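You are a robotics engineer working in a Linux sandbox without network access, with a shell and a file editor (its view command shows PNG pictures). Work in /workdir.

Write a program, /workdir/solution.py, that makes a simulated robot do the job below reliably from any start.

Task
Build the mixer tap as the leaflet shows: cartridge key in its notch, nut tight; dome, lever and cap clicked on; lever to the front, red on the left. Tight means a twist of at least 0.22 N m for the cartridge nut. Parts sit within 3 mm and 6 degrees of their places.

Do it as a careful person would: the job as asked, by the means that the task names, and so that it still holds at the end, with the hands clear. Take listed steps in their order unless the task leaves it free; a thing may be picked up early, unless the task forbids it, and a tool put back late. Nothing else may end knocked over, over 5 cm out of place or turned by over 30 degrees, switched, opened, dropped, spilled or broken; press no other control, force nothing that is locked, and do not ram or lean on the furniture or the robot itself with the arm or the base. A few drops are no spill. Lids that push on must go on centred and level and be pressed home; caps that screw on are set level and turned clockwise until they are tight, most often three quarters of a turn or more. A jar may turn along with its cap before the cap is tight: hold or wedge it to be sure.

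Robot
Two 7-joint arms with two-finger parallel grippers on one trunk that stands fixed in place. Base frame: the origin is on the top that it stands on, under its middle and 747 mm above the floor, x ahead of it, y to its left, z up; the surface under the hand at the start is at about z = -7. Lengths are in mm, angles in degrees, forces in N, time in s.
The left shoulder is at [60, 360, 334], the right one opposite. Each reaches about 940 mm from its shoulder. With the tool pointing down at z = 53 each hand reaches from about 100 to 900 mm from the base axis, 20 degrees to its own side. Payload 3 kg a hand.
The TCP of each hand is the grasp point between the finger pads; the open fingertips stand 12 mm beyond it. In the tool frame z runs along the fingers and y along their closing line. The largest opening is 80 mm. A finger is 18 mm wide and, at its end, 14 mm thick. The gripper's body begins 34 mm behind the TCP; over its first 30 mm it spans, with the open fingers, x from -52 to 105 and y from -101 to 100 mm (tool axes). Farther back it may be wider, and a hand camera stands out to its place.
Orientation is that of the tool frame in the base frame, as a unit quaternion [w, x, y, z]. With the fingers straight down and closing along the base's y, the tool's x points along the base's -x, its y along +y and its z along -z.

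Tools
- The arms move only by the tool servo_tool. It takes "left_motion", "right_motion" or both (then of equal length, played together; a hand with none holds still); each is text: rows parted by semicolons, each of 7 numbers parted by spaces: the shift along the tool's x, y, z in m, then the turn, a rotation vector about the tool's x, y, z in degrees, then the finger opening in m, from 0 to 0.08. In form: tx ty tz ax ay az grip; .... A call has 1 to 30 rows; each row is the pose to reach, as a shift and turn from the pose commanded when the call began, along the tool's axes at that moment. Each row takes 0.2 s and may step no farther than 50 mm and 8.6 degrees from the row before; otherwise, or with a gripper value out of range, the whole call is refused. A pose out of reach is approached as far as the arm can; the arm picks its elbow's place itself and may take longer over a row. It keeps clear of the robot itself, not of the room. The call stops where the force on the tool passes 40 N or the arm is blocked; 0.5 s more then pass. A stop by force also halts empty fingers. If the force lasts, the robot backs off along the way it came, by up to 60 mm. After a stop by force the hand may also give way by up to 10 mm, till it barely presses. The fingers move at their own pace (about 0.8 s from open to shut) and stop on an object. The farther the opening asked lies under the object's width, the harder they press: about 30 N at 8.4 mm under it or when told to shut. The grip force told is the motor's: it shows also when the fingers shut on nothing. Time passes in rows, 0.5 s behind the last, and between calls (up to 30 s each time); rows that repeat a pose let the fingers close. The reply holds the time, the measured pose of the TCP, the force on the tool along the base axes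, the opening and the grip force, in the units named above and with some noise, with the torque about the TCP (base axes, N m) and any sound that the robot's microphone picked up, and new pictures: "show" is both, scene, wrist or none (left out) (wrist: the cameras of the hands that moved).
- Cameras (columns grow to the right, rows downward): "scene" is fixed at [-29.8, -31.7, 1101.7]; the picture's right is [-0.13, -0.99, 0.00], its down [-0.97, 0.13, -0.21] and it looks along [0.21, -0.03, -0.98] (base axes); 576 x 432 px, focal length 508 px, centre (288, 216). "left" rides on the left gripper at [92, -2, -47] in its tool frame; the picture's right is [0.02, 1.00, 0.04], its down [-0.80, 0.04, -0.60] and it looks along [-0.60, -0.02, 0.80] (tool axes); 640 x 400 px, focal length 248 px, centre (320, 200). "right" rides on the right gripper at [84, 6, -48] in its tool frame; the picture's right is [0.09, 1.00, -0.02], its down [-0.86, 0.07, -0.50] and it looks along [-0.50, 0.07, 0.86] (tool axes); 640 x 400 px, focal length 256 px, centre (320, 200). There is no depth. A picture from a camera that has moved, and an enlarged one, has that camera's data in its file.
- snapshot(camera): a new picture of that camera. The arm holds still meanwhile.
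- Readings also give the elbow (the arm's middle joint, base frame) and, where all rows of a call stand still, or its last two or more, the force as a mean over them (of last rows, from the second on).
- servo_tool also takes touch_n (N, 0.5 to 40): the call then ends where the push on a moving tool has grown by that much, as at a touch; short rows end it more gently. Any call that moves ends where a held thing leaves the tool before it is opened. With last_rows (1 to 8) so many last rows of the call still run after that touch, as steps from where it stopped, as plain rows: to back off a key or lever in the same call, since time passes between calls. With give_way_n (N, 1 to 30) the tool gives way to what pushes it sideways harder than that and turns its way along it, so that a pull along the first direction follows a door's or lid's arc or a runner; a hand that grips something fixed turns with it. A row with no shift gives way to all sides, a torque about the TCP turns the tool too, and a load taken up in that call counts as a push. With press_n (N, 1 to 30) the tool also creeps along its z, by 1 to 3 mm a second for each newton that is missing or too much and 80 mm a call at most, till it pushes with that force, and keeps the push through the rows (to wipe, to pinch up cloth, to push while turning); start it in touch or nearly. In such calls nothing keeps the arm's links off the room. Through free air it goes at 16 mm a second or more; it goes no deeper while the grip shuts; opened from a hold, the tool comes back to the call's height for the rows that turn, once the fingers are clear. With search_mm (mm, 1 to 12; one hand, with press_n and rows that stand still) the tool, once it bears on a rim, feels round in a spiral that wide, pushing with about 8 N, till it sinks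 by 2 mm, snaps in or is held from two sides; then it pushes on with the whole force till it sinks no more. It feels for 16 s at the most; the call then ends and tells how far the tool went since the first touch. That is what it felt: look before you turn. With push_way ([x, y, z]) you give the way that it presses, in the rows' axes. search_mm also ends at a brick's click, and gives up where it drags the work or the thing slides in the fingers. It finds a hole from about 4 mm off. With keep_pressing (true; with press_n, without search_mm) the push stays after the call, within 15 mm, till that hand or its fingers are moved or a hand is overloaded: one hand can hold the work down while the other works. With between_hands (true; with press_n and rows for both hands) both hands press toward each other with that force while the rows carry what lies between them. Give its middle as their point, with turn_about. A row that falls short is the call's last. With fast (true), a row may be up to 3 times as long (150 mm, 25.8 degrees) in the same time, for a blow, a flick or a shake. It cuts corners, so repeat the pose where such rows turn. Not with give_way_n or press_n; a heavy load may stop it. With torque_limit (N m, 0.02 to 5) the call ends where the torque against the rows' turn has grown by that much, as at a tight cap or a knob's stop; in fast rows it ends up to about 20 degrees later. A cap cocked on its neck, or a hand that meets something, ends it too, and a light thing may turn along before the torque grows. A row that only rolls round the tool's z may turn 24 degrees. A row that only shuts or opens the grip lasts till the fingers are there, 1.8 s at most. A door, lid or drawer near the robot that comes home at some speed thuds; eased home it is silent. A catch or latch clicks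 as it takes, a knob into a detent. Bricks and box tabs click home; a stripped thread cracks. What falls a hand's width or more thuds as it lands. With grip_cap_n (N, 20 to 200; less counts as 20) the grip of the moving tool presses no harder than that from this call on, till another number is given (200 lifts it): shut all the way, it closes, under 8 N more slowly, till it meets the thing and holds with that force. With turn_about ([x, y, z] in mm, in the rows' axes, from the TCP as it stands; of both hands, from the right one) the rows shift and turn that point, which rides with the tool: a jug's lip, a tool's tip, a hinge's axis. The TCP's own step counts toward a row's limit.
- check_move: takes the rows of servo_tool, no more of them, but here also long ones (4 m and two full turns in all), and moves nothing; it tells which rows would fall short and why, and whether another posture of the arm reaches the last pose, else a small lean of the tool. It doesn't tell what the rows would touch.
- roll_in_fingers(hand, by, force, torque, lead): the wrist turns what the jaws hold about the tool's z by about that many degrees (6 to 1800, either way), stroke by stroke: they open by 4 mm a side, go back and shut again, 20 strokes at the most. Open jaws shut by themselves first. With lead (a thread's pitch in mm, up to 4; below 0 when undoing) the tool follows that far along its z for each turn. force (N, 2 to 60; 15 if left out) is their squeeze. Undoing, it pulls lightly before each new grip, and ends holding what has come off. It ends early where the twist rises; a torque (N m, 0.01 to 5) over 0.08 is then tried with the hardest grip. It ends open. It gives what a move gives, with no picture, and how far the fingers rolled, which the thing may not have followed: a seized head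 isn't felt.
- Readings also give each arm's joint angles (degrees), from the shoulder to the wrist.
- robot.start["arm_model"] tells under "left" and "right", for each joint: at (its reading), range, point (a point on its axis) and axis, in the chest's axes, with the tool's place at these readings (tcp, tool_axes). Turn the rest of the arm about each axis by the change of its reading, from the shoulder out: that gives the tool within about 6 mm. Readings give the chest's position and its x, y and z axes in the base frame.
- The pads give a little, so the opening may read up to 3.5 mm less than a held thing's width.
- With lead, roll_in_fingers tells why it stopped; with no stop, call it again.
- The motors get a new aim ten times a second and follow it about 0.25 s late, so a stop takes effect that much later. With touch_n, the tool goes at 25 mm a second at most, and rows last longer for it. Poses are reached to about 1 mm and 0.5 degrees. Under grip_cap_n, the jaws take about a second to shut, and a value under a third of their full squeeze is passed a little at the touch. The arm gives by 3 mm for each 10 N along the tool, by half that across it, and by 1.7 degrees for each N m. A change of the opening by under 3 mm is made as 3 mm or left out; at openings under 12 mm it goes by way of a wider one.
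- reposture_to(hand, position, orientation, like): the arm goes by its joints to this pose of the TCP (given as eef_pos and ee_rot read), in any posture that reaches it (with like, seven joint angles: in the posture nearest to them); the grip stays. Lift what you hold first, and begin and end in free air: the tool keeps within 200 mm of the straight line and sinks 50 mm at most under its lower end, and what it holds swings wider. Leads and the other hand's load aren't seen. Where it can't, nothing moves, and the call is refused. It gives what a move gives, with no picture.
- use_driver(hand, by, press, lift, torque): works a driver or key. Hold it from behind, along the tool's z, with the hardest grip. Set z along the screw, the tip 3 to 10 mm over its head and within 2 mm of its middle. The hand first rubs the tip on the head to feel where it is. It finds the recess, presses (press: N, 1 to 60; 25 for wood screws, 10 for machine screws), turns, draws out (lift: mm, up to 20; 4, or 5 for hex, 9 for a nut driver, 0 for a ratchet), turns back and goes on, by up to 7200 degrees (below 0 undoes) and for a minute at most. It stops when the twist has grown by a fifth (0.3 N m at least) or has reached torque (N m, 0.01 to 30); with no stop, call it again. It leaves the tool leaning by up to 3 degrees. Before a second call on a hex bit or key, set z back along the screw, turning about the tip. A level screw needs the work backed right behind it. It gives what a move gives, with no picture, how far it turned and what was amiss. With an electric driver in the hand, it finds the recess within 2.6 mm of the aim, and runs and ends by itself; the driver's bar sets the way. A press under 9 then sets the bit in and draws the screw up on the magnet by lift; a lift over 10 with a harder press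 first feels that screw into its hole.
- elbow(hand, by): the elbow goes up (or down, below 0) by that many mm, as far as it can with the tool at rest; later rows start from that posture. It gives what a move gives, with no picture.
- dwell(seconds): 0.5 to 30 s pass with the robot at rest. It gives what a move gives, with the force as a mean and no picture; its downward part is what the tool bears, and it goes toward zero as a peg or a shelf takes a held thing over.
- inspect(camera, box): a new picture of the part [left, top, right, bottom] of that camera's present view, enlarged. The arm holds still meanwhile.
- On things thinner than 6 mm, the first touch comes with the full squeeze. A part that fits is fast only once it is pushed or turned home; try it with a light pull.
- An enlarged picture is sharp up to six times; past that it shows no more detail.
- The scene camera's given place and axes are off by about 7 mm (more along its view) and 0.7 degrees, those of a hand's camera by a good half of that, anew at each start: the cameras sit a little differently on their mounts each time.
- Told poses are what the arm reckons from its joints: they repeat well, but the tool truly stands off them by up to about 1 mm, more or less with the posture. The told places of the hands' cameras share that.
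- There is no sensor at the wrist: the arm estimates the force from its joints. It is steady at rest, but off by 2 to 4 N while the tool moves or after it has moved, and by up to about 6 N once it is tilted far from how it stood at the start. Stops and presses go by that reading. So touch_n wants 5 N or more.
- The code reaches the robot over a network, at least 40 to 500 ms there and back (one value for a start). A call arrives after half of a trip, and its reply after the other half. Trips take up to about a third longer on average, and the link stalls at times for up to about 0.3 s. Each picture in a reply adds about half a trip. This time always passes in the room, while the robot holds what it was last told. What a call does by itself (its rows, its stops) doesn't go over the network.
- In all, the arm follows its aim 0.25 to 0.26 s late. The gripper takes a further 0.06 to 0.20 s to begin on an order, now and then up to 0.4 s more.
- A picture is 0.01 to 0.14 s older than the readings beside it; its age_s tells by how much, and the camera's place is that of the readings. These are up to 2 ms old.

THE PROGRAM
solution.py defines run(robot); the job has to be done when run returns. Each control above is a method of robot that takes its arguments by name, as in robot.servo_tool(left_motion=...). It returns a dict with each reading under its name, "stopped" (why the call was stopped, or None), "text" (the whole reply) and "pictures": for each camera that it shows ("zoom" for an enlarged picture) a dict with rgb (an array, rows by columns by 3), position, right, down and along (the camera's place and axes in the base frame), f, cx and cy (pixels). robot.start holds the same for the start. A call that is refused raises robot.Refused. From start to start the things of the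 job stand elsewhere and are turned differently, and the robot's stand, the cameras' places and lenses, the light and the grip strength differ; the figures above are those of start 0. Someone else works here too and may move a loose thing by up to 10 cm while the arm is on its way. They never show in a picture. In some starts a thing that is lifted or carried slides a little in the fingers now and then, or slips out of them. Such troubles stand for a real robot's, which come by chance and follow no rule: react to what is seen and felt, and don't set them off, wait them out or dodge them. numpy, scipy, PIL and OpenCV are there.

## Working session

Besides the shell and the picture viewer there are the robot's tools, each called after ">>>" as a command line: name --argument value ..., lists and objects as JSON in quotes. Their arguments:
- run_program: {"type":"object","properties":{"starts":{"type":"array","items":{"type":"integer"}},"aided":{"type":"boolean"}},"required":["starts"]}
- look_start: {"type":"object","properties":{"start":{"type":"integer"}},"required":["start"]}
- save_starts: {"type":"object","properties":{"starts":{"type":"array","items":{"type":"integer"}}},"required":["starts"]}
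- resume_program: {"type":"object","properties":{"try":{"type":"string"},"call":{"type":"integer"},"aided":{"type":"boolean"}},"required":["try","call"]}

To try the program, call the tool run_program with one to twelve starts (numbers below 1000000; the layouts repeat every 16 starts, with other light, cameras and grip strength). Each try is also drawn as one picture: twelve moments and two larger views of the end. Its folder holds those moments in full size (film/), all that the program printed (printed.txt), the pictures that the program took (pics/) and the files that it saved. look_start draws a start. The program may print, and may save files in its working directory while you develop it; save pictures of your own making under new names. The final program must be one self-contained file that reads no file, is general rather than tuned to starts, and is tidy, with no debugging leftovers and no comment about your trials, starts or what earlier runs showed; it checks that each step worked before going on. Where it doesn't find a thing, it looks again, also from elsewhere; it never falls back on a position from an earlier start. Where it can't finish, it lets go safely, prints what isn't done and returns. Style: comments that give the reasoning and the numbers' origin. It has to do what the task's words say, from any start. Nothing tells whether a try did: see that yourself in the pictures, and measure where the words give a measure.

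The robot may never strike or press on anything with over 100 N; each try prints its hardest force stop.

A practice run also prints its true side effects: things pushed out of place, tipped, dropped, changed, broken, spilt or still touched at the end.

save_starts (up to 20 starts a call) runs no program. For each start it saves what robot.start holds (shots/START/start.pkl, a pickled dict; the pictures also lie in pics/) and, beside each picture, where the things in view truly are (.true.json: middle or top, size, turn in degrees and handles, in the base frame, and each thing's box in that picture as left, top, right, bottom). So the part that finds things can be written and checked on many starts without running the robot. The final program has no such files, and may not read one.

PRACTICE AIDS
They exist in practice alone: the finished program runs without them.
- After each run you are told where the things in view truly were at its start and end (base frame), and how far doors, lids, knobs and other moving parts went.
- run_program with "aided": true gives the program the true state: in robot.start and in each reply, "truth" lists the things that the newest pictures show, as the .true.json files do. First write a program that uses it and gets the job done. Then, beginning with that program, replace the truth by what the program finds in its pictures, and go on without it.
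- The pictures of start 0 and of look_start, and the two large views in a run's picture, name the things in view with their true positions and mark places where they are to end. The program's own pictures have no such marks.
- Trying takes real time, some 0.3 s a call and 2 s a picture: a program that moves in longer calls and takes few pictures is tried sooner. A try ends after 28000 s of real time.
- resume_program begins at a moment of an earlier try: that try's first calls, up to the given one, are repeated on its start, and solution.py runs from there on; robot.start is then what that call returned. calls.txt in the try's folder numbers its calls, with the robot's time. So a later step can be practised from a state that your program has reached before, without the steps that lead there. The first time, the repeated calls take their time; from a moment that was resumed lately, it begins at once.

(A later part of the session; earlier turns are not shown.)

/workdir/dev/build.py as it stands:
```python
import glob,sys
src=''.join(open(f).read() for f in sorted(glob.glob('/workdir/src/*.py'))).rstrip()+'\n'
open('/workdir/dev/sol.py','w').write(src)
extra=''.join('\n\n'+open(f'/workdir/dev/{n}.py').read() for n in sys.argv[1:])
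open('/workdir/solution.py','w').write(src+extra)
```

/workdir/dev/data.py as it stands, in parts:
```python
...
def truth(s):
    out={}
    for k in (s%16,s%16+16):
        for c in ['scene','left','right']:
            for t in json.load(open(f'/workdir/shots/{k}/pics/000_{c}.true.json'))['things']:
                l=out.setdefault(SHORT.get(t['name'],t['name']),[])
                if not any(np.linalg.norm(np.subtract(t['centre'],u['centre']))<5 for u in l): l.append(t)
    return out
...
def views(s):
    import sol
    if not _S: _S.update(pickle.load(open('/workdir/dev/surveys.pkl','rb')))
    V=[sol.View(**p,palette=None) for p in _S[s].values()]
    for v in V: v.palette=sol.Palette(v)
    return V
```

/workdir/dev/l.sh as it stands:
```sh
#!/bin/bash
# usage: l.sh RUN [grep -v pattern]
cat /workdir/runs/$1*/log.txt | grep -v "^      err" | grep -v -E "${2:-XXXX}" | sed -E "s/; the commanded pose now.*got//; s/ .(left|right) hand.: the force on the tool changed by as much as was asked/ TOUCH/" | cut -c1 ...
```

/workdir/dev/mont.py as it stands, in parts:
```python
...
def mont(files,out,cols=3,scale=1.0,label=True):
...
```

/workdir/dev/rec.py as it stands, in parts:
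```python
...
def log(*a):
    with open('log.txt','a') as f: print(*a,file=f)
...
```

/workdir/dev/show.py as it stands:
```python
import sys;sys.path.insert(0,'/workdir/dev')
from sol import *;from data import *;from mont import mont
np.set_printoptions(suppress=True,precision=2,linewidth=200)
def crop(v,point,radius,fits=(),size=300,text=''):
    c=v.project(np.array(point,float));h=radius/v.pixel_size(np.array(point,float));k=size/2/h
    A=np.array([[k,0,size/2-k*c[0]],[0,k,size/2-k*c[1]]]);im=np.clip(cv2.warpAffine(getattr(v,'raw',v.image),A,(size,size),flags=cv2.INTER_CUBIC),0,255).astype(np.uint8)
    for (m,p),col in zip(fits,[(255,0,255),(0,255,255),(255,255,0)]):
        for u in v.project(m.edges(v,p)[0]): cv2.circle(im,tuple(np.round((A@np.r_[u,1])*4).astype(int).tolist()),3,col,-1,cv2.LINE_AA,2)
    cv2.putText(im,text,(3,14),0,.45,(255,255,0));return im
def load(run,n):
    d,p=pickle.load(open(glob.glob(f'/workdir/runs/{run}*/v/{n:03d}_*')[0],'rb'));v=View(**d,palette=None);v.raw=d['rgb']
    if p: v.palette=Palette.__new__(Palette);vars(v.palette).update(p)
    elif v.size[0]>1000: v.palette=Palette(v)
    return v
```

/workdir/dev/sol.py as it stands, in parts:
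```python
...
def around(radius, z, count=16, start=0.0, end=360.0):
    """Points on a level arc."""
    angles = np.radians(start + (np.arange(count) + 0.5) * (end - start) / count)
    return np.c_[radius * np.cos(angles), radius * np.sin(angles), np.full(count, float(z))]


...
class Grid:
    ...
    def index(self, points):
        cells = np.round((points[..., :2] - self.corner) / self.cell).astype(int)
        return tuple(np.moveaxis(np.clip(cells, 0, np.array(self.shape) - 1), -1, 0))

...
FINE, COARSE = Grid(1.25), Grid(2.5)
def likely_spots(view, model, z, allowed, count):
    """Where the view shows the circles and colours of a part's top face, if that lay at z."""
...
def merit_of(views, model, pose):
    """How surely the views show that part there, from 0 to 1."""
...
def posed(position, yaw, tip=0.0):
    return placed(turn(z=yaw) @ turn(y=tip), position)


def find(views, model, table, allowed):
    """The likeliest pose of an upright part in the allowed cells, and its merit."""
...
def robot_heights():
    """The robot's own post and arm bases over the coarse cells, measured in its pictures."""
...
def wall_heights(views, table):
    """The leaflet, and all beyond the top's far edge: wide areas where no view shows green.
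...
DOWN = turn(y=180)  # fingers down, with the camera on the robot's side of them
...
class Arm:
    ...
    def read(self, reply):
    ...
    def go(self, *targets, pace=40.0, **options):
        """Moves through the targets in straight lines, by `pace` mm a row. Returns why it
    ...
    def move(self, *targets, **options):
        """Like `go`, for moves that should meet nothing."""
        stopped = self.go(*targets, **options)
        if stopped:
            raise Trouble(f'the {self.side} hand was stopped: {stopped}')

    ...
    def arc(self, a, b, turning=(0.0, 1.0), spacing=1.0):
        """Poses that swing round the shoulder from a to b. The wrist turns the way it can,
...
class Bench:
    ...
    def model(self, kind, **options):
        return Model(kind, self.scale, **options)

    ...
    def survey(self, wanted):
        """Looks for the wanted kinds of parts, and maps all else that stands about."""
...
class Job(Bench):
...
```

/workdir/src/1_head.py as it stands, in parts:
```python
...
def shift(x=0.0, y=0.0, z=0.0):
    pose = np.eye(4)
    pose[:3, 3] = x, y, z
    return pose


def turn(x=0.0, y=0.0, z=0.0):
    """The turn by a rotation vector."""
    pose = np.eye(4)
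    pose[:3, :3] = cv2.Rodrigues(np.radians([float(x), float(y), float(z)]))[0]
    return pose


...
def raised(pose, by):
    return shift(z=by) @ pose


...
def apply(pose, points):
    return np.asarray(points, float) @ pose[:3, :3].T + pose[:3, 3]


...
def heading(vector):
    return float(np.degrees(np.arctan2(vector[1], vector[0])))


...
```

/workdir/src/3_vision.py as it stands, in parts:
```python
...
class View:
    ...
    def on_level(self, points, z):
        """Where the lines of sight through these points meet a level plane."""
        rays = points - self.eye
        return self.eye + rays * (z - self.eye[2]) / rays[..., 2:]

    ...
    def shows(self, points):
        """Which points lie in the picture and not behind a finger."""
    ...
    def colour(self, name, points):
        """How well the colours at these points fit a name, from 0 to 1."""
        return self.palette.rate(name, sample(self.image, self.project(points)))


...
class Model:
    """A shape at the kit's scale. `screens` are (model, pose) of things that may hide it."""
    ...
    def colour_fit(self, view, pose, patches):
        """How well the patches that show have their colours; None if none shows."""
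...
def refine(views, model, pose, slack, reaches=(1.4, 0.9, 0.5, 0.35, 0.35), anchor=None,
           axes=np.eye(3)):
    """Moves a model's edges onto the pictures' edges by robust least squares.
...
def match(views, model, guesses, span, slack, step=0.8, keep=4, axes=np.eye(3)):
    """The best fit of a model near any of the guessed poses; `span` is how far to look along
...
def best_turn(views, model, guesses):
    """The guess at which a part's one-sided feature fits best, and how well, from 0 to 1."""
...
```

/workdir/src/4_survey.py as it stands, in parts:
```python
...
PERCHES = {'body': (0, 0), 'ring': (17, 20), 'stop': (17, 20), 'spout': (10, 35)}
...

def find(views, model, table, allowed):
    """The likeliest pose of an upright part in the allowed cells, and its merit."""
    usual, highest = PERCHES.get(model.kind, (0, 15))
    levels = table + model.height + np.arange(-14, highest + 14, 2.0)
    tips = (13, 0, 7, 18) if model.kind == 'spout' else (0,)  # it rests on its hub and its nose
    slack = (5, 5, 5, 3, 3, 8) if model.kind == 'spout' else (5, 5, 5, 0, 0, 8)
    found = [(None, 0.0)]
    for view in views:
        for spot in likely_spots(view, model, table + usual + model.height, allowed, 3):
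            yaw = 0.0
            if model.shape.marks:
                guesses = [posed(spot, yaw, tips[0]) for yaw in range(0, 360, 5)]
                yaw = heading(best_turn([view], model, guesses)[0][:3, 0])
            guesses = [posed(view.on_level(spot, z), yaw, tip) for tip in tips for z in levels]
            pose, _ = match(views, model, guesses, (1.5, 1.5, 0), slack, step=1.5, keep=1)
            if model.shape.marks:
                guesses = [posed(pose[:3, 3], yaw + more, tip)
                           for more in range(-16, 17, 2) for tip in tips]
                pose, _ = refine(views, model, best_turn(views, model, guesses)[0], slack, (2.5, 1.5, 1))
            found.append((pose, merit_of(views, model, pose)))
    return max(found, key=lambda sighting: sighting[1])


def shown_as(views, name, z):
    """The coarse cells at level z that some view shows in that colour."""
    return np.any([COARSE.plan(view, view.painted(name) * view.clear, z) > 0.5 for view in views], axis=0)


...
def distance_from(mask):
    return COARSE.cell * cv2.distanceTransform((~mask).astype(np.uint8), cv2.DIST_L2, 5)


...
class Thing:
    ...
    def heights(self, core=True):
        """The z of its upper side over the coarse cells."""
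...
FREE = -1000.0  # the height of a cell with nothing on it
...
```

View /workdir/dev/m.png

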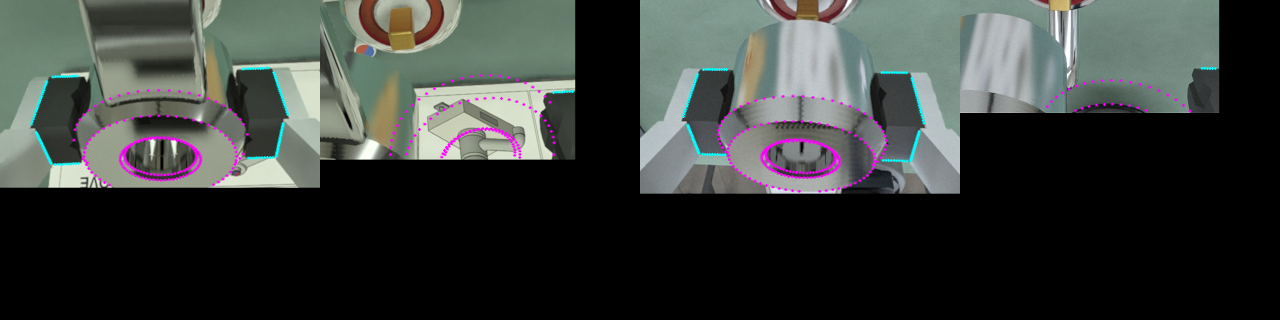

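```bash
cd /workdir
cp -r src bak/src_029; grep -h "^GAUGE" runs/028*/log.txt runs/029_start[34567]/log.txt | grep -E "ring|spout|cartr|stop|cap|nut" | cut -c7-80 | sort | column -c 200; for s in 0 2 3 4 5 6 7; do grep FIND runs/029_start$s/log.txt | head -10 | awk '{printf "%s %s  ", $2, $NF}'; echo; done;  grep -h -E "^(JIGGLE|PRESS)" runs/029_start[357]/log.txt | grep -v dome | cut -c1-60 | column -c 200; cat runs/029_start5/log.txt | awk '/^GAUGE dome v48/,/^HOLD dome v52/' | grep -E "^ #|err" | grep -v check_move | sed -E 's/T\[.*q\[[^]]*\]//' | cut -c1-100 | paste - - | cut -c1-170
```

```text
body 0.43  cartridge 0.35  stop 0.5  cap 0.36  lever 0.49  ring 0.56  ring 0.55  nut 0.54  spout 0.28  dome 0.46  
body 0.63  cartridge 0.36  stop 0.67  cap 0.06  lever 0.5  ring 0.85  ring 0.84  nut 0.87  spout 0.49  dome 0.66  
body 0.55  cartridge 0.44  stop 0.53  cap 0.45  lever 0.44  ring 0.74  ring 0.72  nut 0.64  spout 0.51  dome 0.47  
body 0.55  cartridge 0.42  stop 0.73  cap 0.55  lever 0.35  ring 0.73  ring 0.7  nut 0.68  spout 0.4  dome 0.52  
body 0.55  cartridge 0.48  stop 0.69  cap 0.55  lever 0.15  ring 0.77  ring 0.73  nut 0.78  spout 0.56  dome 0.48  
body 0.58  cartridge 0.53  stop 0.71  cap 0.53  lever 0.44  ring 0.79  ring 0.74  nut 0.73  spout 0.45  dome 0.48  
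body 0.56  cartridge 0.51  stop 0.74  cap 0.63  lever 0.47  ring 0.69  ring 0.64  nut 0.78  spout 0.51  dome 0.61  
 #270 s l 3  [365.7,-104.8,152.7] w27.8 F[-2,0,1]  	      err [-0.27 -1.78  0.19] [ 0.31 -0.19 -0.28]
 #271 s l 18  [365.5,-104.7,152.2] w27.8 F[-3,0,1]  	      err [-0.37 -1.59  0.63] [ 0.47 -0.08 -0.54]
 #272 s l 6 {'touch_n': 8} [365.8,-104.1,128.7] w27.8 F[-2,1,2]  	      err [-0.06 -0.93  0.48] [ 0.46 -0.08 -0.53]
 #273 s l 18 {'touch_n': 32} [365.7,-105.5,125.7] w28.0 F[-2,1,4]  stopped in row 14 (left hand): th	      err [-0.16 -2.34 -0.02] [ 1.39 -0.24 -0.53]
 #274 s l 3  [365.9,-106.0,150.9] w27.8 F[-2,1,-1]  	      err [ 0.04 -2.73 -0.16] [ 1.27 -0.25 -0.53]
 #275 s l 5  [366.0,-106.0,151.2] w79.6 F[-2,1,-1]  	      err [ 0.13 -2.89 -0.37] [ 1.28 -0.26 -0.46]
 #277 s l 3  [366.0,-106.0,151.2] w79.6 F[-2,1,-1]  	      err [ 0.13 -2.89 -0.37] [ 1.28 -0.26 -0.46]
 #279 s l 12  [366.2,-107.5,161.1] w79.6 F[-3,0,-1]  	      err [ 0.09 -2.81 -0.05] [ 1.28 -0.26 -0.57]
 #282 s l 6  [365.6,-106.9,161.8] w79.6 F[-2,-1,2]  	      err [-0.26 -2.85 -0.02] [ 1.22 -0.01 -0.67]
 #285 s l 3  [365.6,-106.9,161.8] w61.6 F[-2,-1,1]  	      err [-0.26 -2.85 -0.02] [ 1.22 -0.02 -0.51]
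 #286 s l 7 {'touch_n': 8} [366.4,-110.6,129.7] w61.6 F[-1,1,2]  	      err [ 0.1  -1.98  0.13] [ 1.21 -0.15 -0.61]
 #287 s l 10 {'touch_n': 8} [366.5,-106.1,101.3] w61.6 F[-1,1,3]  	      err [ 0.37 -1.42  0.13] [ 1.21 -0.15 -0.61]
 #288 s l 3  [366.5,-106.0,101.5] w51.4 F[-1,1,3]  	      err [ 0.37 -1.32  0.33] [ 1.24 -0.31 -0.62]bash: column: command not found
bash: column: command not found
```

```bash
cd /workdir && grep -h "^GAUGE" runs/028*/log.txt runs/029_start[3457]/log.txt | grep -E "ring|spout|cartr|stop|cap|nut" | cut -c7-80 | sed -E 's/ +/ /g' | sort | paste - - ; grep -h -E "^(JIGGLE|PRESS)" runs/029_start[357]/log.txt | grep -v dome | cut -c1-50 | paste - - - ; grep -E "^GAUGE (dome|lever)|SWING" runs/029_start7/log.txt; grep -h "row's line" runs/029_start5/log.txt | sed -E 's/.*stopped in row [0-9]+//' | sort | uniq -c
```

```text
cap v53 [-0.4 0.1 2. ] l0.5 y-0.5 0.8	cap v54 [-0.4 0.2 0.6] l0.3 y-0.7 0.77
cap v56 [-0.4 0.1 1.5] l0.7 y0.9 0.76	cap v57 [-0.2 0.4 0.6] l0.6 y0.6 0.77
cartridge v30 [0.4 0.3 0.6] l0.5 y-0.1 0.82	cartridge v30 [0.5 0.7 0.3] l0.1 y0.7 0.76
cartridge v35 [ 0.5 -0. 0.6] l0.5 y1.6 0.89	nut v35 [ 0.4 -0.2 4. ] l0.4 y0.0 0.9
nut v36 [-0.6 0. 0.7] l0.2 y-0.0 0.88	nut v38 [-0.1 0.2 4.3] l0.5 y0.0 0.8
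nut v39 [ 0. -0.6 4.2] l0.4 y-0.0 0.89	nut v39 [0.1 0.3 0.2] l0.3 y-0.0 0.87
nut v40 [-0.1 -0.6 0.6] l0.5 y0.0 0.83	ring v18 [ 0. -0.1 0.2] l1.1 y0.0 0.65
ring v18 [-0.1 -0.2 0. ] l0.8 y-0.0 0.69	ring v18 [-0.2 -0.1 0.1] l0.9 y0.0 0.77
ring v19 [-0.1 0.3 0.2] l0.2 y-0.0 0.75	ring v19 [-4.9 -3.1 50.9] l29.8 y-4.9 0.55 0.56 0.45 0.92
ring v26 [-0.3 -0.1 1. ] l1.4 y-0.0 0.84	ring v26 [-0.4 0.3 0.5] l1.3 y-0.0 0.86
ring v30 [-0.3 0.2 5.2] l0.4 y0.0 0.62	ring v31 [-0.4 0.2 0.6] l2.0 y-0.0 0.78
spout v22 [-0.2 -0.2 1.4] l1.0 y0.0 0.92	spout v22 [-0.4 0.2 1.3] l0.8 y0.0 0.83
spout v23 [-0.3 -0.2 0.9] l1.3 y-0.0 0.87	stop v40 [-0.7 0.4 0.4] l0.3 y-0.0 0.86
stop v43 [0.3 0.2 0.7] l0.5 y-0.0 0.8	stop v44 [ 0.3 -0. 0.7] l0.3 y0.0 0.9
JIGGLE ring 0.8 H 1.2 [-0.55 -0.07]	JIGGLE ring 1.4 H -1.0 [0.45 1.03]	JIGGLE ring 2.0 H -4.8 [0.55 1.23]
PRESS  False	JIGGLE lever 0.8 H 58.3 [-0.69  0.39]	JIGGLE stop 0.8 H 23.2 [-0.51  0.87]
JIGGLE lever 0.8 H 58.9 [-0.83 -0.14]	JIGGLE cap 0.8 H 58.8 [-0.98 -0.19]	PRESS  True
SWING_SPOUT -45 None
GAUGE dome v44 [-0.3  0.2  0.8] l0.3 y-0.0 0.81
SWING_SPOUT 45.0 None
GAUGE lever v49 [-0.7 -0.1  0.9] l0.2 y2.2 0.69
     20  (left hand): the force on the tool changed by as much as was asked; the commanded pose now lies on the row's line, as far along as the tool got
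      3  (right hand): the force on the tool changed by as much as was asked; the commanded pose now lies on the row's line, as far along as the tool got
```

```bash
cd /workdir && cat > dev/x4.py <<'E'
def run(robot):
    job=Job(robot);L,R=job.arms
    def el(a,by=200):
        try: a.read(a.robot.elbow(hand=a.side,by=by))
        except robot.Refused as e: log('REF',e)
    for a in (R,L):
        a.move(*a.arc(a.aim,shift(200,735*a.sign,400)@turn(z=70*a.sign)@DOWN),pace=30);el(a)
    a=L
    a.move(*a.arc(a.aim,shift(400,100,400)@turn(z=-37)@DOWN),pace=30);el(a)
    a.move(*a.arc(a.aim,shift(283,-182,250)@turn(z=-67)@DOWN),pace=30);el(a)
    a.move(a.aim@turn(z=-60));a.move(raised(a.aim,-60));el(a)
    a.move(*a.arc(a.aim,shift(283,-182,190)@turn(z=-190)@DOWN@turn(y=30)),pace=30);el(a)
    a.move(raised(a.aim,10));el(a,-60);el(a,-60);el(a)
    a.move(*a.arc(a.aim,shift(250,150,130)@turn(z=30)@DOWN),pace=30);el(a)
    a.go(*a.arc(a.aim,shift(143,162,130)@turn(z=-60)@DOWN),pace=30);el(a)
    a.go(raised(a.aim,-50));el(a)
    a.go(*a.arc(a.aim,shift(350,250,400)@turn(z=-150)@DOWN),pace=30);el(a)
    a.go(*a.arc(a.aim,shift(200,735*a.sign,400)@turn(z=70*a.sign)@DOWN),pace=30);el(a)
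    a.go(*a.arc(a.aim,shift(400,100,400)@turn(z=-190)@DOWN),pace=30);el(a)
E
python3 dev/build.py rec x4 guard
```

```text
(no output)
```

>>> run_program --starts '[3]' --aided true

```text
start 3: the program ran to its end; ended at 84 s after 37 calls; force stops 0; side effects: none; picture: runs/030_start3/film.png
truly, at the start (base frame, mm): glide ring middle [110.0, 145.0, 18.0], turned -100.0 degrees; swivel spout middle [100.0, -92.0, 21.0], turned 95.0 degrees; glide ring middle [120.0, 79.0, 18.0], turned 116.0 degrees; mixer cartridge middle [460.0, -168.0, 30.0], turned -54.0 degrees; heat stop ring middle [129.0, 15.0, 19.0], turned -119.0 degrees; cartridge nut middle [443.0, -284.0, 7.0], turned 60.0 degrees; dome cover middle [108.0, -209.0, 12.0], turned -155.0 degrees; mixer lever middle [299.0, -371.0, 15.0], turned -78.0 degrees; red and blue index cap middle [386.0, -356.0, 5.0], turned -128.0 degrees; leaflet middle [608.0, -85.0, 131.0], turned -81.0 degrees; pipe clips carton middle [677.0, -570.0, 35.0], turned -108.0 degrees
truly, at the end (base frame, mm): glide ring middle [110.0, 145.0, 18.0], turned -100.0 degrees; swivel spout middle [100.0, -92.0, 21.0], turned 95.0 degrees; glide ring middle [120.0, 79.0, 18.0], turned 116.0 degrees; mixer cartridge middle [460.0, -168.0, 30.0], turned -54.0 degrees; heat stop ring middle [129.0, 15.0, 19.0], turned -119.0 degrees; cartridge nut middle [443.0, -284.0, 7.0], turned 60.0 degrees; dome cover middle [108.0, -209.0, 12.0], turned -155.0 degrees; mixer lever middle [299.0, -371.0, 15.0], turned -78.0 degrees; red and blue index cap middle [386.0, -356.0, 5.0], turned -128.0 degrees; leaflet middle [608.0, -85.0, 131.0], turned -81.0 degrees
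```

```bash
cd /workdir && W=330 dev/l.sh 030 | sed -E "s/ w[0-9.]+ F.*T\[[^]]*\]//; s/\{'hand': '[a-z]*', //"; grep -B1 elbow runs/030*/calls.txt | head -8
```

```text
 #1 s r 15  [199.4,-735.3,399.7] q[-50,-30,-17,137,-8,72,8] 
 #2 elbow r 1 'by': 200} [199.9,-735.0,399.7] q[-50,-30,-17,137,-9,72,8] right hand out of reach, approached as far as the arm can: row 1
 #3 s l 16  [569.4,200.0,343.1] q[24,-3,-6,120,0,63,33] 
 #4 s l 15  [505.3,525.1,367.4] q[4,-15,-23,129,-6,65,24] 
 #5 s l 15  [199.7,734.8,400.3] q[-22,-38,-39,136,-23,77,21] 
 #6 elbow l 1 'by': 200} [200.4,734.5,400.0] q[-48,-30,-18,137,-9,72,9] left hand out of reach, approached as far as the arm can: row 1
 #7 s l 15  [458.0,474.4,399.9] q[-19,-26,3,135,1,71,-1] 
 #8 s l 14  [399.5,99.2,400.4] q[8,-26,26,132,12,72,-9] 
 #9 elbow l 1 'by': 200} [399.9,99.8,400.4] q[19,-24,16,133,7,71,-5] left hand out of reach, approached as far as the arm can: row 1
 #10 s l 14  [282.8,-182.1,250.7] q[36,14,34,116,-10,53,8] 
 #11 elbow l 1 'by': 200} [282.8,-182.0,249.5] q[36,14,34,116,-10,53,8] left hand out of reach, approached as far as the arm can: row 1
 #12 s l 8  [282.6,-182.0,250.0] q[42,13,27,116,-7,53,66] 
 #13 s l 2  [283.2,-182.0,190.2] q[43,18,26,118,-11,45,68] 
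 #14 elbow l 1 'by': 200} [283.0,-181.8,190.1] q[43,18,26,118,-11,45,68] left hand out of reach, approached as far as the arm can: row 1
 #15 s l 12  [282.9,-181.8,189.9] q[37,28,36,106,-23,67,-10] 
 #16 s l 12  [282.1,-182.2,190.3] q[33,18,40,125,-63,43,-72] 
 #17 elbow l 1 'by': 200} [282.5,-182.0,189.9] q[51,15,21,125,-56,39,-75] left hand out of reach, approached as far as the arm can: row 1
 #18 s l 1  [282.4,-181.8,200.0] q[51,14,21,125,-55,39,-76] 
 #19 elbow l 1 'by': -60} [282.9,-181.6,199.9] q[4,40,76,123,-82,65,-66] 
 #20 elbow l 1 'by': -60} [282.8,-181.5,199.9] q[1,57,85,123,-93,80,-65] 
 #21 elbow l 1 'by': 200} [282.5,-182.0,199.7] q[28,19,45,124,-63,45,-72] left hand out of reach, approached as far as the arm can: row 1
 #22 s l 15  [291.8,-7.4,164.8] q[20,5,40,139,-11,52,-13] 
 #23 s l 14  [249.9,150.0,130.1] q[6,-29,58,174,50,33,45] 
 #24 elbow l 1 'by': 200} [249.7,150.1,129.9] q[6,-29,58,174,50,33,45] left hand out of reach, approached as far as the arm can: row 1
 #25 s l 13  [208.3,147.0,129.9] q[-1,-93,90,174,90,93,1] left hand out of reach, approached as far as the arm can: row 6 (row 6: joint 4 at its end (1 is at the shoulder); short by 6.0 mm and 4.0 degrees)
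 #26 elbow l 1 'by': 200} [208.3,147.0,129.8] q[-1,-85,88,174,87,86,1] left hand out of reach, approached as far as the arm can: row 1
 #27 s l 2  [207.9,147.8,79.6] q[-4,-78,100,172,98,78,0] 
 #28 elbow l 1 'by': 200} [208.6,147.5,80.0] q[-9,-37,92,172,81,37,0] 
 #29 s l 14  [281.4,183.6,234.9] q[-3,-57,48,169,43,64,-69] 
 #30 s l 14  [349.5,250.4,400.9] q[1,-48,16,149,12,79,-141] 
 #31 elbow l 1 'by': 200} [349.4,250.3,400.4] q[10,-47,9,149,6,78,-136] left hand out of reach, approached as far as the arm can: row 1
 #32 s l 15  [382.9,506.8,400.2] q[-31,-37,6,143,4,74,-68] 
 #33 s l 14  [199.7,734.9,400.0] q[-69,-28,-1,137,0,71,1] 
 #34 elbow l 1 'by': 200} [200.2,734.6,399.9] q[-68,-28,-1,137,0,71,1] left hand out of reach, approached as far as the arm can: row 1
 #35 s l 17  [454.6,485.3,399.7] q[-29,-26,9,135,4,71,-78] 
 #36 s l 17  [399.7,99.7,399.6] q[13,-25,21,133,9,71,-160] 
 #37 elbow l 1 'by': 200} [400.1,100.2,399.6] q[13,-25,21,133,9,71,-160] left hand out of reach, approached as far as the arm can: row 1
1 3.5 s servo_tool
2 4.4 s elbow
--
5 15.4 s servo_tool
6 16.8 s elbow
--
8 23.8 s servo_tool
9 24.9 s elbow
```

```bash
cd /workdir; ls runs/029_start2/v | head -12 | tr '\n' ' '; grep -h "FIND cap" runs/029_start2/log.txt; grep -h "FIND lever" runs/029_start5/log.txt | head -3; cat > dev/t1.py <<'E'
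from show import *
ims=[]
for run,kind,sc,pos,yaw in (('029_start2','cap',.954,(278,-61,4),200),('029_start5','lever',.985,(472.3,-1.7,21),-171)):
  ns=[int(f.split('/')[-1][:3]) for f in sorted(glob.glob(f'/workdir/runs/{run}/v/*')) if os.path.getsize(f)>2e6][:4]
  for n in ns:
    v=load(run,n);m=Model(kind,sc)
    p,sh=match([v],m,[posed(pos,yaw)],(6,6,0),(5,5,0,0,0,5))
    print(n,p[:3,3],sh,merit_of([v],m,p),[m.colour_fit(v,p,[c]) for c in m.shape.colours+m.shape.marks])
    ims.append(crop(v,p[:3,3],60,[(m,p)],300))
mont(ims,'/workdir/dev/m.png',4,1)
E
sed -i '1s/.*/import sys,os;sys.path.insert(0,"\/workdir\/dev")/' dev/show.py; cd dev && python3 t1.py
```

```text
001_left_calibrate.pkl 002_left_calibrate.pkl 003_left_calibrate.pkl 004_right_calibrate.pkl 005_right_calibrate.pkl 006_right_calibrate.pkl 007_left_survey.pkl 008_right_survey.pkl 009_left_measure_tap.pkl 010_left_measure_tap.pkl 011_left_measure_tap.pkl 012_right_measure_tap.pkl   FIND cap [246.3 212.7 20.3|y-28.1 l0.0] 0.06
  FIND cap [262.8 25.8 8.3|y153.2 l0.0] 0.06
  FIND cap [278.1 -57.8 -5.3|y-156.9 l0.0] 0.32
  FIND lever [61.2 278.7 5.0|y-173.1 l0.0] 0.15
  FIND lever [474.9 -0.5 19.6|y-170.7 l0.0] 0.47
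  FIND lever [475.4 -5.1 19.0|y-173.9 l0.0] 0.57
7 [278.6  -61.07   4.  ] 0.5260115606936416 0.2956646026619936 [1.0, 0.8068770170211792, 0.9999634027481079, 0.935844361782074]
8 [277.1  -59.49   4.  ] 0.630057803468208 0.28866655570950306 [1.0, 0.800000011920929, 0.9999163150787354, 0.9295068979263306]
26 [274.47 -64.23   4.  ] 0.13326511005966438 0.026477668526742208 [1.0, 0.9354358315467834, 0.9943158626556396, 0.20369820296764374]
27 [277.99 -59.51   4.  ] 0.5086705202312138 0.2960567192223464 [1.0, 0.6571428775787354, 0.999890148639679, 0.9981244802474976]
7 [473.33   0.04  21.  ] 0.8094357588373294 0.6156031578281459 [1.0, 1.0, 1.0, 1.0]
8 [474.91  -1.89  21.  ] 0.8307692307692308 0.7273874454444598 [1.0, 1.0, 1.0, 1.0]
33 [472.74   0.43  21.  ] 0.6998273116277756 0.4623420588241346 [1.0, 1.0, 1.0, 1.0]
34 [474.9   -1.59  21.  ] 0.6983503933281957 0.5385581684684655 [1.0, 0.8857142925262451, 1.0, 1.0]
```

View /workdir/dev/m.png

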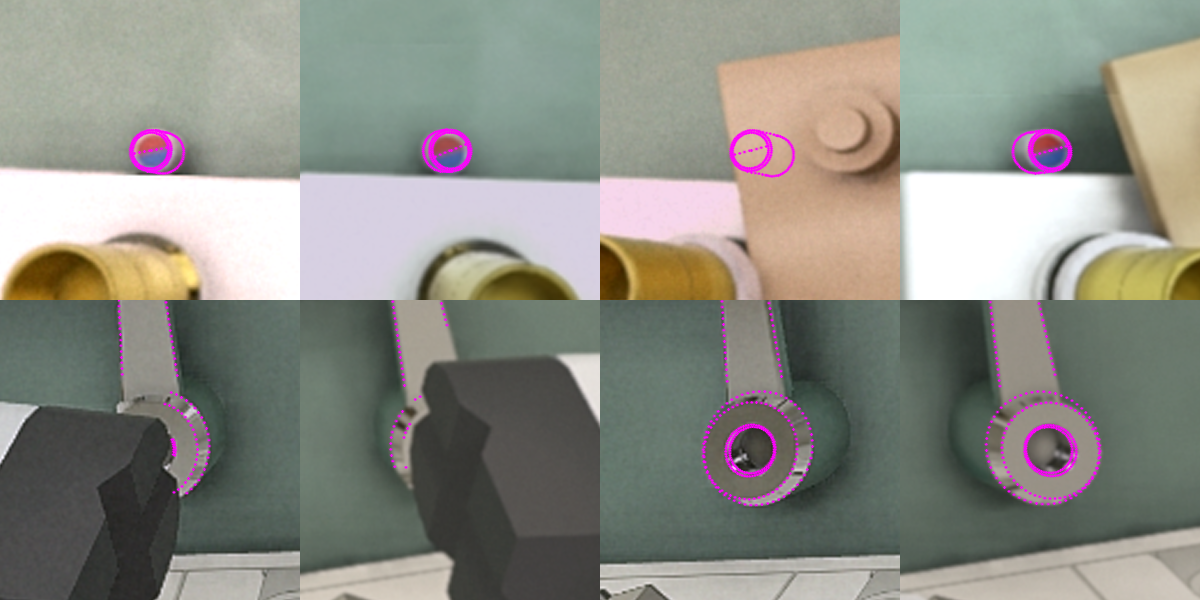

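```bash
cd /workdir; cat > dev/t1.py <<'E'
from show import *
V=[load('029_start2',n) for n in (7,8)];m=Model('cap',.954);table=-8
allowed=(wall_heights(V,table)==0)&(robot_heights()<20)
print(allowed[COARSE.index(np.array([278.,-61]))])
for v in V: print(np.array(likely_spots(v,m,table+m.height,allowed,8))[:,:2].tolist())
p,me=find(V,m,table,allowed);print(p[:3,3],me)
E
cd dev && python3 t1.py; grep -E "FIND" ../runs/029_start2/log.txt | head -5
```

```text
True
[[190.0, 57.5], [342.5, -77.5], [330.0, -96.25], [245.0, 213.75], [326.25, 37.5], [280.0, -60.0], [240.0, 227.5], [347.5, -100.0]]
[[190.0, 61.25], [343.75, -33.75], [333.75, -15.0], [245.0, 225.0], [226.25, 201.25], [278.75, -61.25], [248.75, 210.0], [333.75, -135.0]]
[191.2   58.11  12.82] 0.08745837627084616
  FIND body [335.6 -50.0 81.9|y-3.0 l0.0] 0.63
  FIND cartridge [198.3 -444.7 22.1|y151.3 l0.0] 0.36
  FIND stop [191.1 58.1 15.2|y0.0 l0.0] 0.67
  FIND cap [246.3 212.7 20.3|y-28.1 l0.0] 0.06
  FIND lever [363.1 -334.5 15.7|y-37.8 l0.0] 0.5
```

```bash
cd /workdir && cat dev/t_det.py; cat > dev/t1.py <<'E'
from show import *
for s in [0]+list(range(16,32)):
    t=truth(s)
    if 'cap' not in t: continue
    c=np.array(t['cap'][0]['centre'],float);c[2]=8;m=Model('cap',.97);out=[]
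    for v in views(s):
        if not v.shows(c[None])[0]: continue
        best=max(((min(v.colour('red',c+d+around(4.5,0)).mean(),v.colour('blue',c+d+around(4.5,0)).mean()),v.colour('red',c+d+around(4.5,0)).mean(),v.colour('blue',c+d+around(4.5,0)).mean()) for d in np.mgrid[-10:11,-10:11,0:1].reshape(3,-1).T))
        out.append(np.round(best[1:],2))
    print(s,*out,end=' | ')
E
cd dev && python3 t1.py
```

```text
import sys,time;sys.path.insert(0,'dev')
from show import *
ims=[];out={}
for s in map(int,sys.argv[2:]):
    V=views(s);T=truth(s);t=time.time();line=''
    allowed=(wall_heights(V,-5)==0)&(robot_heights()<20);out[s]=[]
    for kind in 'body cartridge stop cap lever ring ring nut spout dome'.split():
        M=Model(kind,.975);p,m=find(V,M,-5,allowed)
        if p is None: line+=' %s none'%kind;continue
        e=min([np.hypot(*(apply(p,((M.reach-M.radius)/2,0,-10))[:2]-u['centre'][:2])) for u in T[kind]]) if kind in T else 0
        line+=' %s %.2f%s'%(kind[:3],m,'' if e<8 else '!!%d'%e);out[s].append((kind,p))
        if M.shape.marks: line+='(%d)'%wrap(heading(p[:3,0])-T[kind][0]['yaw']-dict(cartridge=90,cap=180).get(kind,-90))
        allowed&=np.linalg.norm(COARSE.xy-p[:2,3],axis=-1)>M.radius+8+20*(kind=='body')
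    print(s,line,'%.0fs'%(time.time()-t),flush=True)
pickle.dump(out,open(f'dev/det{sys.argv[1]}.pkl','wb'))
0 [0.11 0.2 ] [0.2  0.24] | 16 [0.01 0.  ] [0.05 0.01] | 17 [0.46 0.47] [0.46 0.46] | 18 [0.47 0.49] [0.45 0.48] | 19 [0.48 0.47] [0.47 0.49] | 20 [0.07 0.19] [0.5 0.5] | 21 [0.5 0.5] [0.5 0.5] | 22 [0.49 0.5 ] [0.49 0.5 ] | 23 [0.   0.09] [0.09 0.2 ] | 24 [0.46 0.46] [0.47 0.46] | 25 [0.47 0.45] [0.44 0.47] | 26 [0.5 0.5] [0.5 0.5] | 27 [0.05 0.16] [0.49 0.49] | 28 [0.5  0.48] [0.46 0.49] | 29 [0.5 0.5] [0.48 0.48] | 30 [0.46 0.5 ] [0.48 0.49] | 31 [0.5 0.5] [0.45 0.47] | 
```

```bash
cd /workdir && python3 - <<'E'
import re
p='src/4_survey.py';s=open(p).read()
a=s.index('def find(views');b=s.index('def shown_as')
s=s[:a]+'''def sightings(views, model, table, allowed):
    """The likeliest places of an upright part in the allowed cells, as (merit, thing)."""
    usual, highest = PERCHES.get(model.kind, (0, 15))
    levels = table + model.height + np.arange(-8, highest + 9, 2.0)
    tips = (13, 0, 7, 18) if model.kind == 'spout' else (0,)  # it rests on its hub and its nose
    slack = (5, 5, 5, 3, 3, 8) if model.kind == 'spout' else (5, 5, 5, 0, 0, 8)
    yaws = range(0, 360, 5 if model.shape.limb else 15) if model.shape.marks else [0]
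    for view in views:
        spots = likely_spots(view, model, table + usual + model.height, allowed, 8)
        roughs = [best_turn([view], model, [posed(spot, yaw, tips[0]) for yaw in yaws])[0]
                  for spot in spots]
        for rough in sorted(roughs, key=lambda pose: merit_of([view], model, pose))[-3:]:
            yaw = heading(rough[:3, 0])
            guesses = [posed(view.on_level(rough[:3, 3], z), yaw, tip)
                       for tip in tips for z in levels]
            pose, _ = match(views, model, guesses, (1.5, 1.5, 0), slack, step=1.5, keep=1)
            if model.shape.marks:
                guesses = [posed(pose[:3, 3], yaw + more, tip)
                           for more in range(-16, 17, 2) for tip in tips]
                pose, _ = best_turn(views, model, guesses)
                pose, _ = refine(views, model, pose, slack, (2.5, 1.5, 1))
            yield merit_of(views, model, pose), Thing(model, pose)


'''+s[b:]
open(p,'w').write(s)
E
python3 dev/build.py; cat > dev/t_det.py <<'E'
import sys,time;sys.path.insert(0,'/workdir/dev')
from show import *
cv2.setNumThreads(1)
for a in sys.argv[1:]:
    if '_' in a:
        s=int(a.split('start')[1]);ns=[int(f.split('/')[-1][:3]) for f in sorted(glob.glob(f'/workdir/runs/{a}/v/*')) if os.path.getsize(f)>2e6][:2];V=[load(a,n) for n in ns]
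    else: s=int(a);V=views(s)
    T=truth(s);t=time.time();line=''
    allowed=(wall_heights(V,-5)==0)&(robot_heights()<20);sc=T['spout'][0]['size'][1]/158.8
    m,body=max(sightings(V,Model('body',sc),-5,allowed),key=lambda x:x[0]);allowed&=distance_from(body.heights()>FREE)>12;table=T['nut'][0]['centre'][2]-8.5 if 'nut' in T else -5
    for kind in 'cartridge stop cap lever ring nut spout dome'.split():
        M=Model(kind,sc);S=list(sightings(V,M,table,allowed))
        e=lambda p,u:np.hypot(*(apply(p,((M.reach-M.radius)/2,0,-10))[:2]-u['centre'][:2]))
        good=min([max([m for m,x in S if e(x.pose,u)<9],default=0) for u in T.get(kind,[])],default=-1)
        bad=max([m for m,x in S if all(e(x.pose,u)>20 for u in T.get(kind,[]))],default=0)
        line+=' %s %.2f/%.2f%s'%(kind[:3],good,bad,'!' if good<1.3*bad or good<.15 else '')
    print(a,line.replace('0.','.'),'%.0fs'%(time.time()-t),flush=True)
E
export OMP_NUM_THREADS=1 OPENBLAS_NUM_THREADS=1; python3 dev/t_det.py 16 17 18 19 20 21 22 23 029_start0 029_start2 > /tmp/a & python3 dev/t_det.py 24 25 26 27 28 29 30 31 029_start4 029_start6 > /tmp/b; wait; cat /tmp/a /tmp/b
```

```text
16  car .49/.04 sto .38/.08 cap .30/.07 lev .50/.17 rin .70/.06 nut .00/.31! spo .44/.33 dom .66/.37 13s
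17  car .53/.03 sto .61/.09 cap .55/.07 lev .45/.14 rin .66/.06 nut .73/.53 spo .50/.29 dom .52/.49! 13s
18  car .53/.03 sto .61/.10 cap .31/.10 lev .49/.17 rin .70/.09 nut .80/.42 spo .50/.31 dom .62/.36 13s
19  car .49/.05 sto .57/.08 cap .45/.09 lev .37/.19 rin .62/.11 nut .70/.44 spo .38/.32! dom .58/.42 13s
20  car .48/.04 sto .75/.09 cap .51/.07 lev .38/.17 rin .75/.07 nut .74/.59! spo .52/.33 dom .56/.40 12s
21  car .46/.01 sto .56/.08 cap .36/.10 lev .51/.19 rin .63/.07 nut .66/.44 spo .50/.28 dom .52/.47! 13s
22  car .44/.04 sto .72/.08 cap .41/.07 lev .42/.18 rin .84/.08 nut .63/.60! spo .41/.22 dom .53/.48! 12s
23  car .47/.05 sto .71/.08 cap .41/.07 lev .49/.13 rin .61/.06 nut .72/.55 spo .55/.22 dom .57/.39 13s
029_start0  car .41/.03 sto .51/.11 cap .35/.09 lev .49/.15 rin .62/.06 nut .57/.46! spo .32/.27! dom .52/.40 13s
029_start2  car .33/.04 sto .68/.11 cap .31/.09 lev .51/.17 rin .86/.07 nut .87/.62 spo .54/.31 dom .70/.50 13s
24  car .45/.04 sto .67/.09 cap .46/.08 lev .52/.21 rin .80/.07 nut .71/.55! spo .60/.18 dom .52/.51! 13s
25  car .57/.04 sto .76/.10 cap .60/.07 lev .51/.17 rin .85/.07 nut .83/.61 spo .58/.27 dom .54/.60! 13s
26  car .52/.08 sto .58/.37 cap .48/.08 lev .30/.18 rin .43/.07 nut .26/.36! spo .00/.19! dom .57/.37 13s
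27  car .45/.06 sto .68/.10 cap .47/.12 lev .45/.25 rin .71/.06 nut .79/.45 spo .36/.33! dom .67/.52! 13s
28  car .50/.05 sto .59/.10 cap .48/.08 lev .44/.18 rin .63/.07 nut .72/.48 spo .45/.30 dom .50/.40! 13s
29  car .40/.03 sto .40/.08 cap .36/.05 lev .43/.17 rin .70/.11 nut .55/.41 spo .47/.34 dom .55/.45! 12s
30  car .59/.02 sto .64/.09 cap .51/.07 lev .54/.14 rin .67/.09 nut .73/.56! spo .36/.32! dom .65/.47 13s
31  car .42/.04 sto .72/.09 cap .46/.23 lev .39/.20 rin .75/.06 nut .74/.60! spo .00/.29! dom .49/.49! 13s
029_start4  car .47/.04 sto .75/.09 cap .48/.07 lev .38/.17 rin .79/.11 nut .64/.59! spo .43/.30 dom .57/.46! 13s
029_start6  car .53/.06 sto .70/.10 cap .55/.08 lev .47/.17 rin .79/.10 nut .74/.56 spo .54/.38 dom .54/.50! 13s
```

```bash
cd /workdir && grep -E "FIND (ring|nut|spout|dome)" runs/029_start4/log.txt | sed -n 6,15p; cat > dev/t1.py <<'E'
from show import *
ims=[]
t=truth(31);print(t['spout'][0]['centre'],t['spout'][0]['yaw'])
for v in views(31): ims.append(crop(v,t['spout'][0]['centre'],110,[],300))
ns=[int(f.split('/')[-1][:3]) for f in sorted(glob.glob(f'/workdir/runs/029_start4/v/*')) if os.path.getsize(f)>2e6][2:4]
for n in ns: ims.append(crop(load('029_start4',n),(189,147,22),110,[],300))
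mont(ims,'/workdir/dev/m.png',4,1)
E
cd dev && python3 t1.py
```

```text
  FIND ring [255.3 323.9 24.8|y-0.0 l0.0] 0.91
  FIND ring [274.0 263.3 49.5|y-0.0 l0.0] 0.1
  FIND nut [274.5 -11.3 16.8|y-0.0 l0.0] 0.75
  FIND spout [343.3 328.4 55.4|y-80.3 l1.2] 0.12
  FIND dome [382.4 -224.5 26.9|y12.5 l0.0] 0.61
  FIND ring [181.3 194.1 39.7|y0.0 l0.0] 0.15
  FIND nut [274.4 -10.9 17.3|y0.0 l0.0] 0.72
  FIND spout [270.4 256.5 18.9|y-105.3 l1.5] 0.09
  FIND dome [383.4 -223.1 28.2|y2.6 l0.0] 0.56
  FIND ring [181.5 194.1 38.6|y0.0 l0.0] 0.12
[12.0, 168.0, 20.0] -95.0
```

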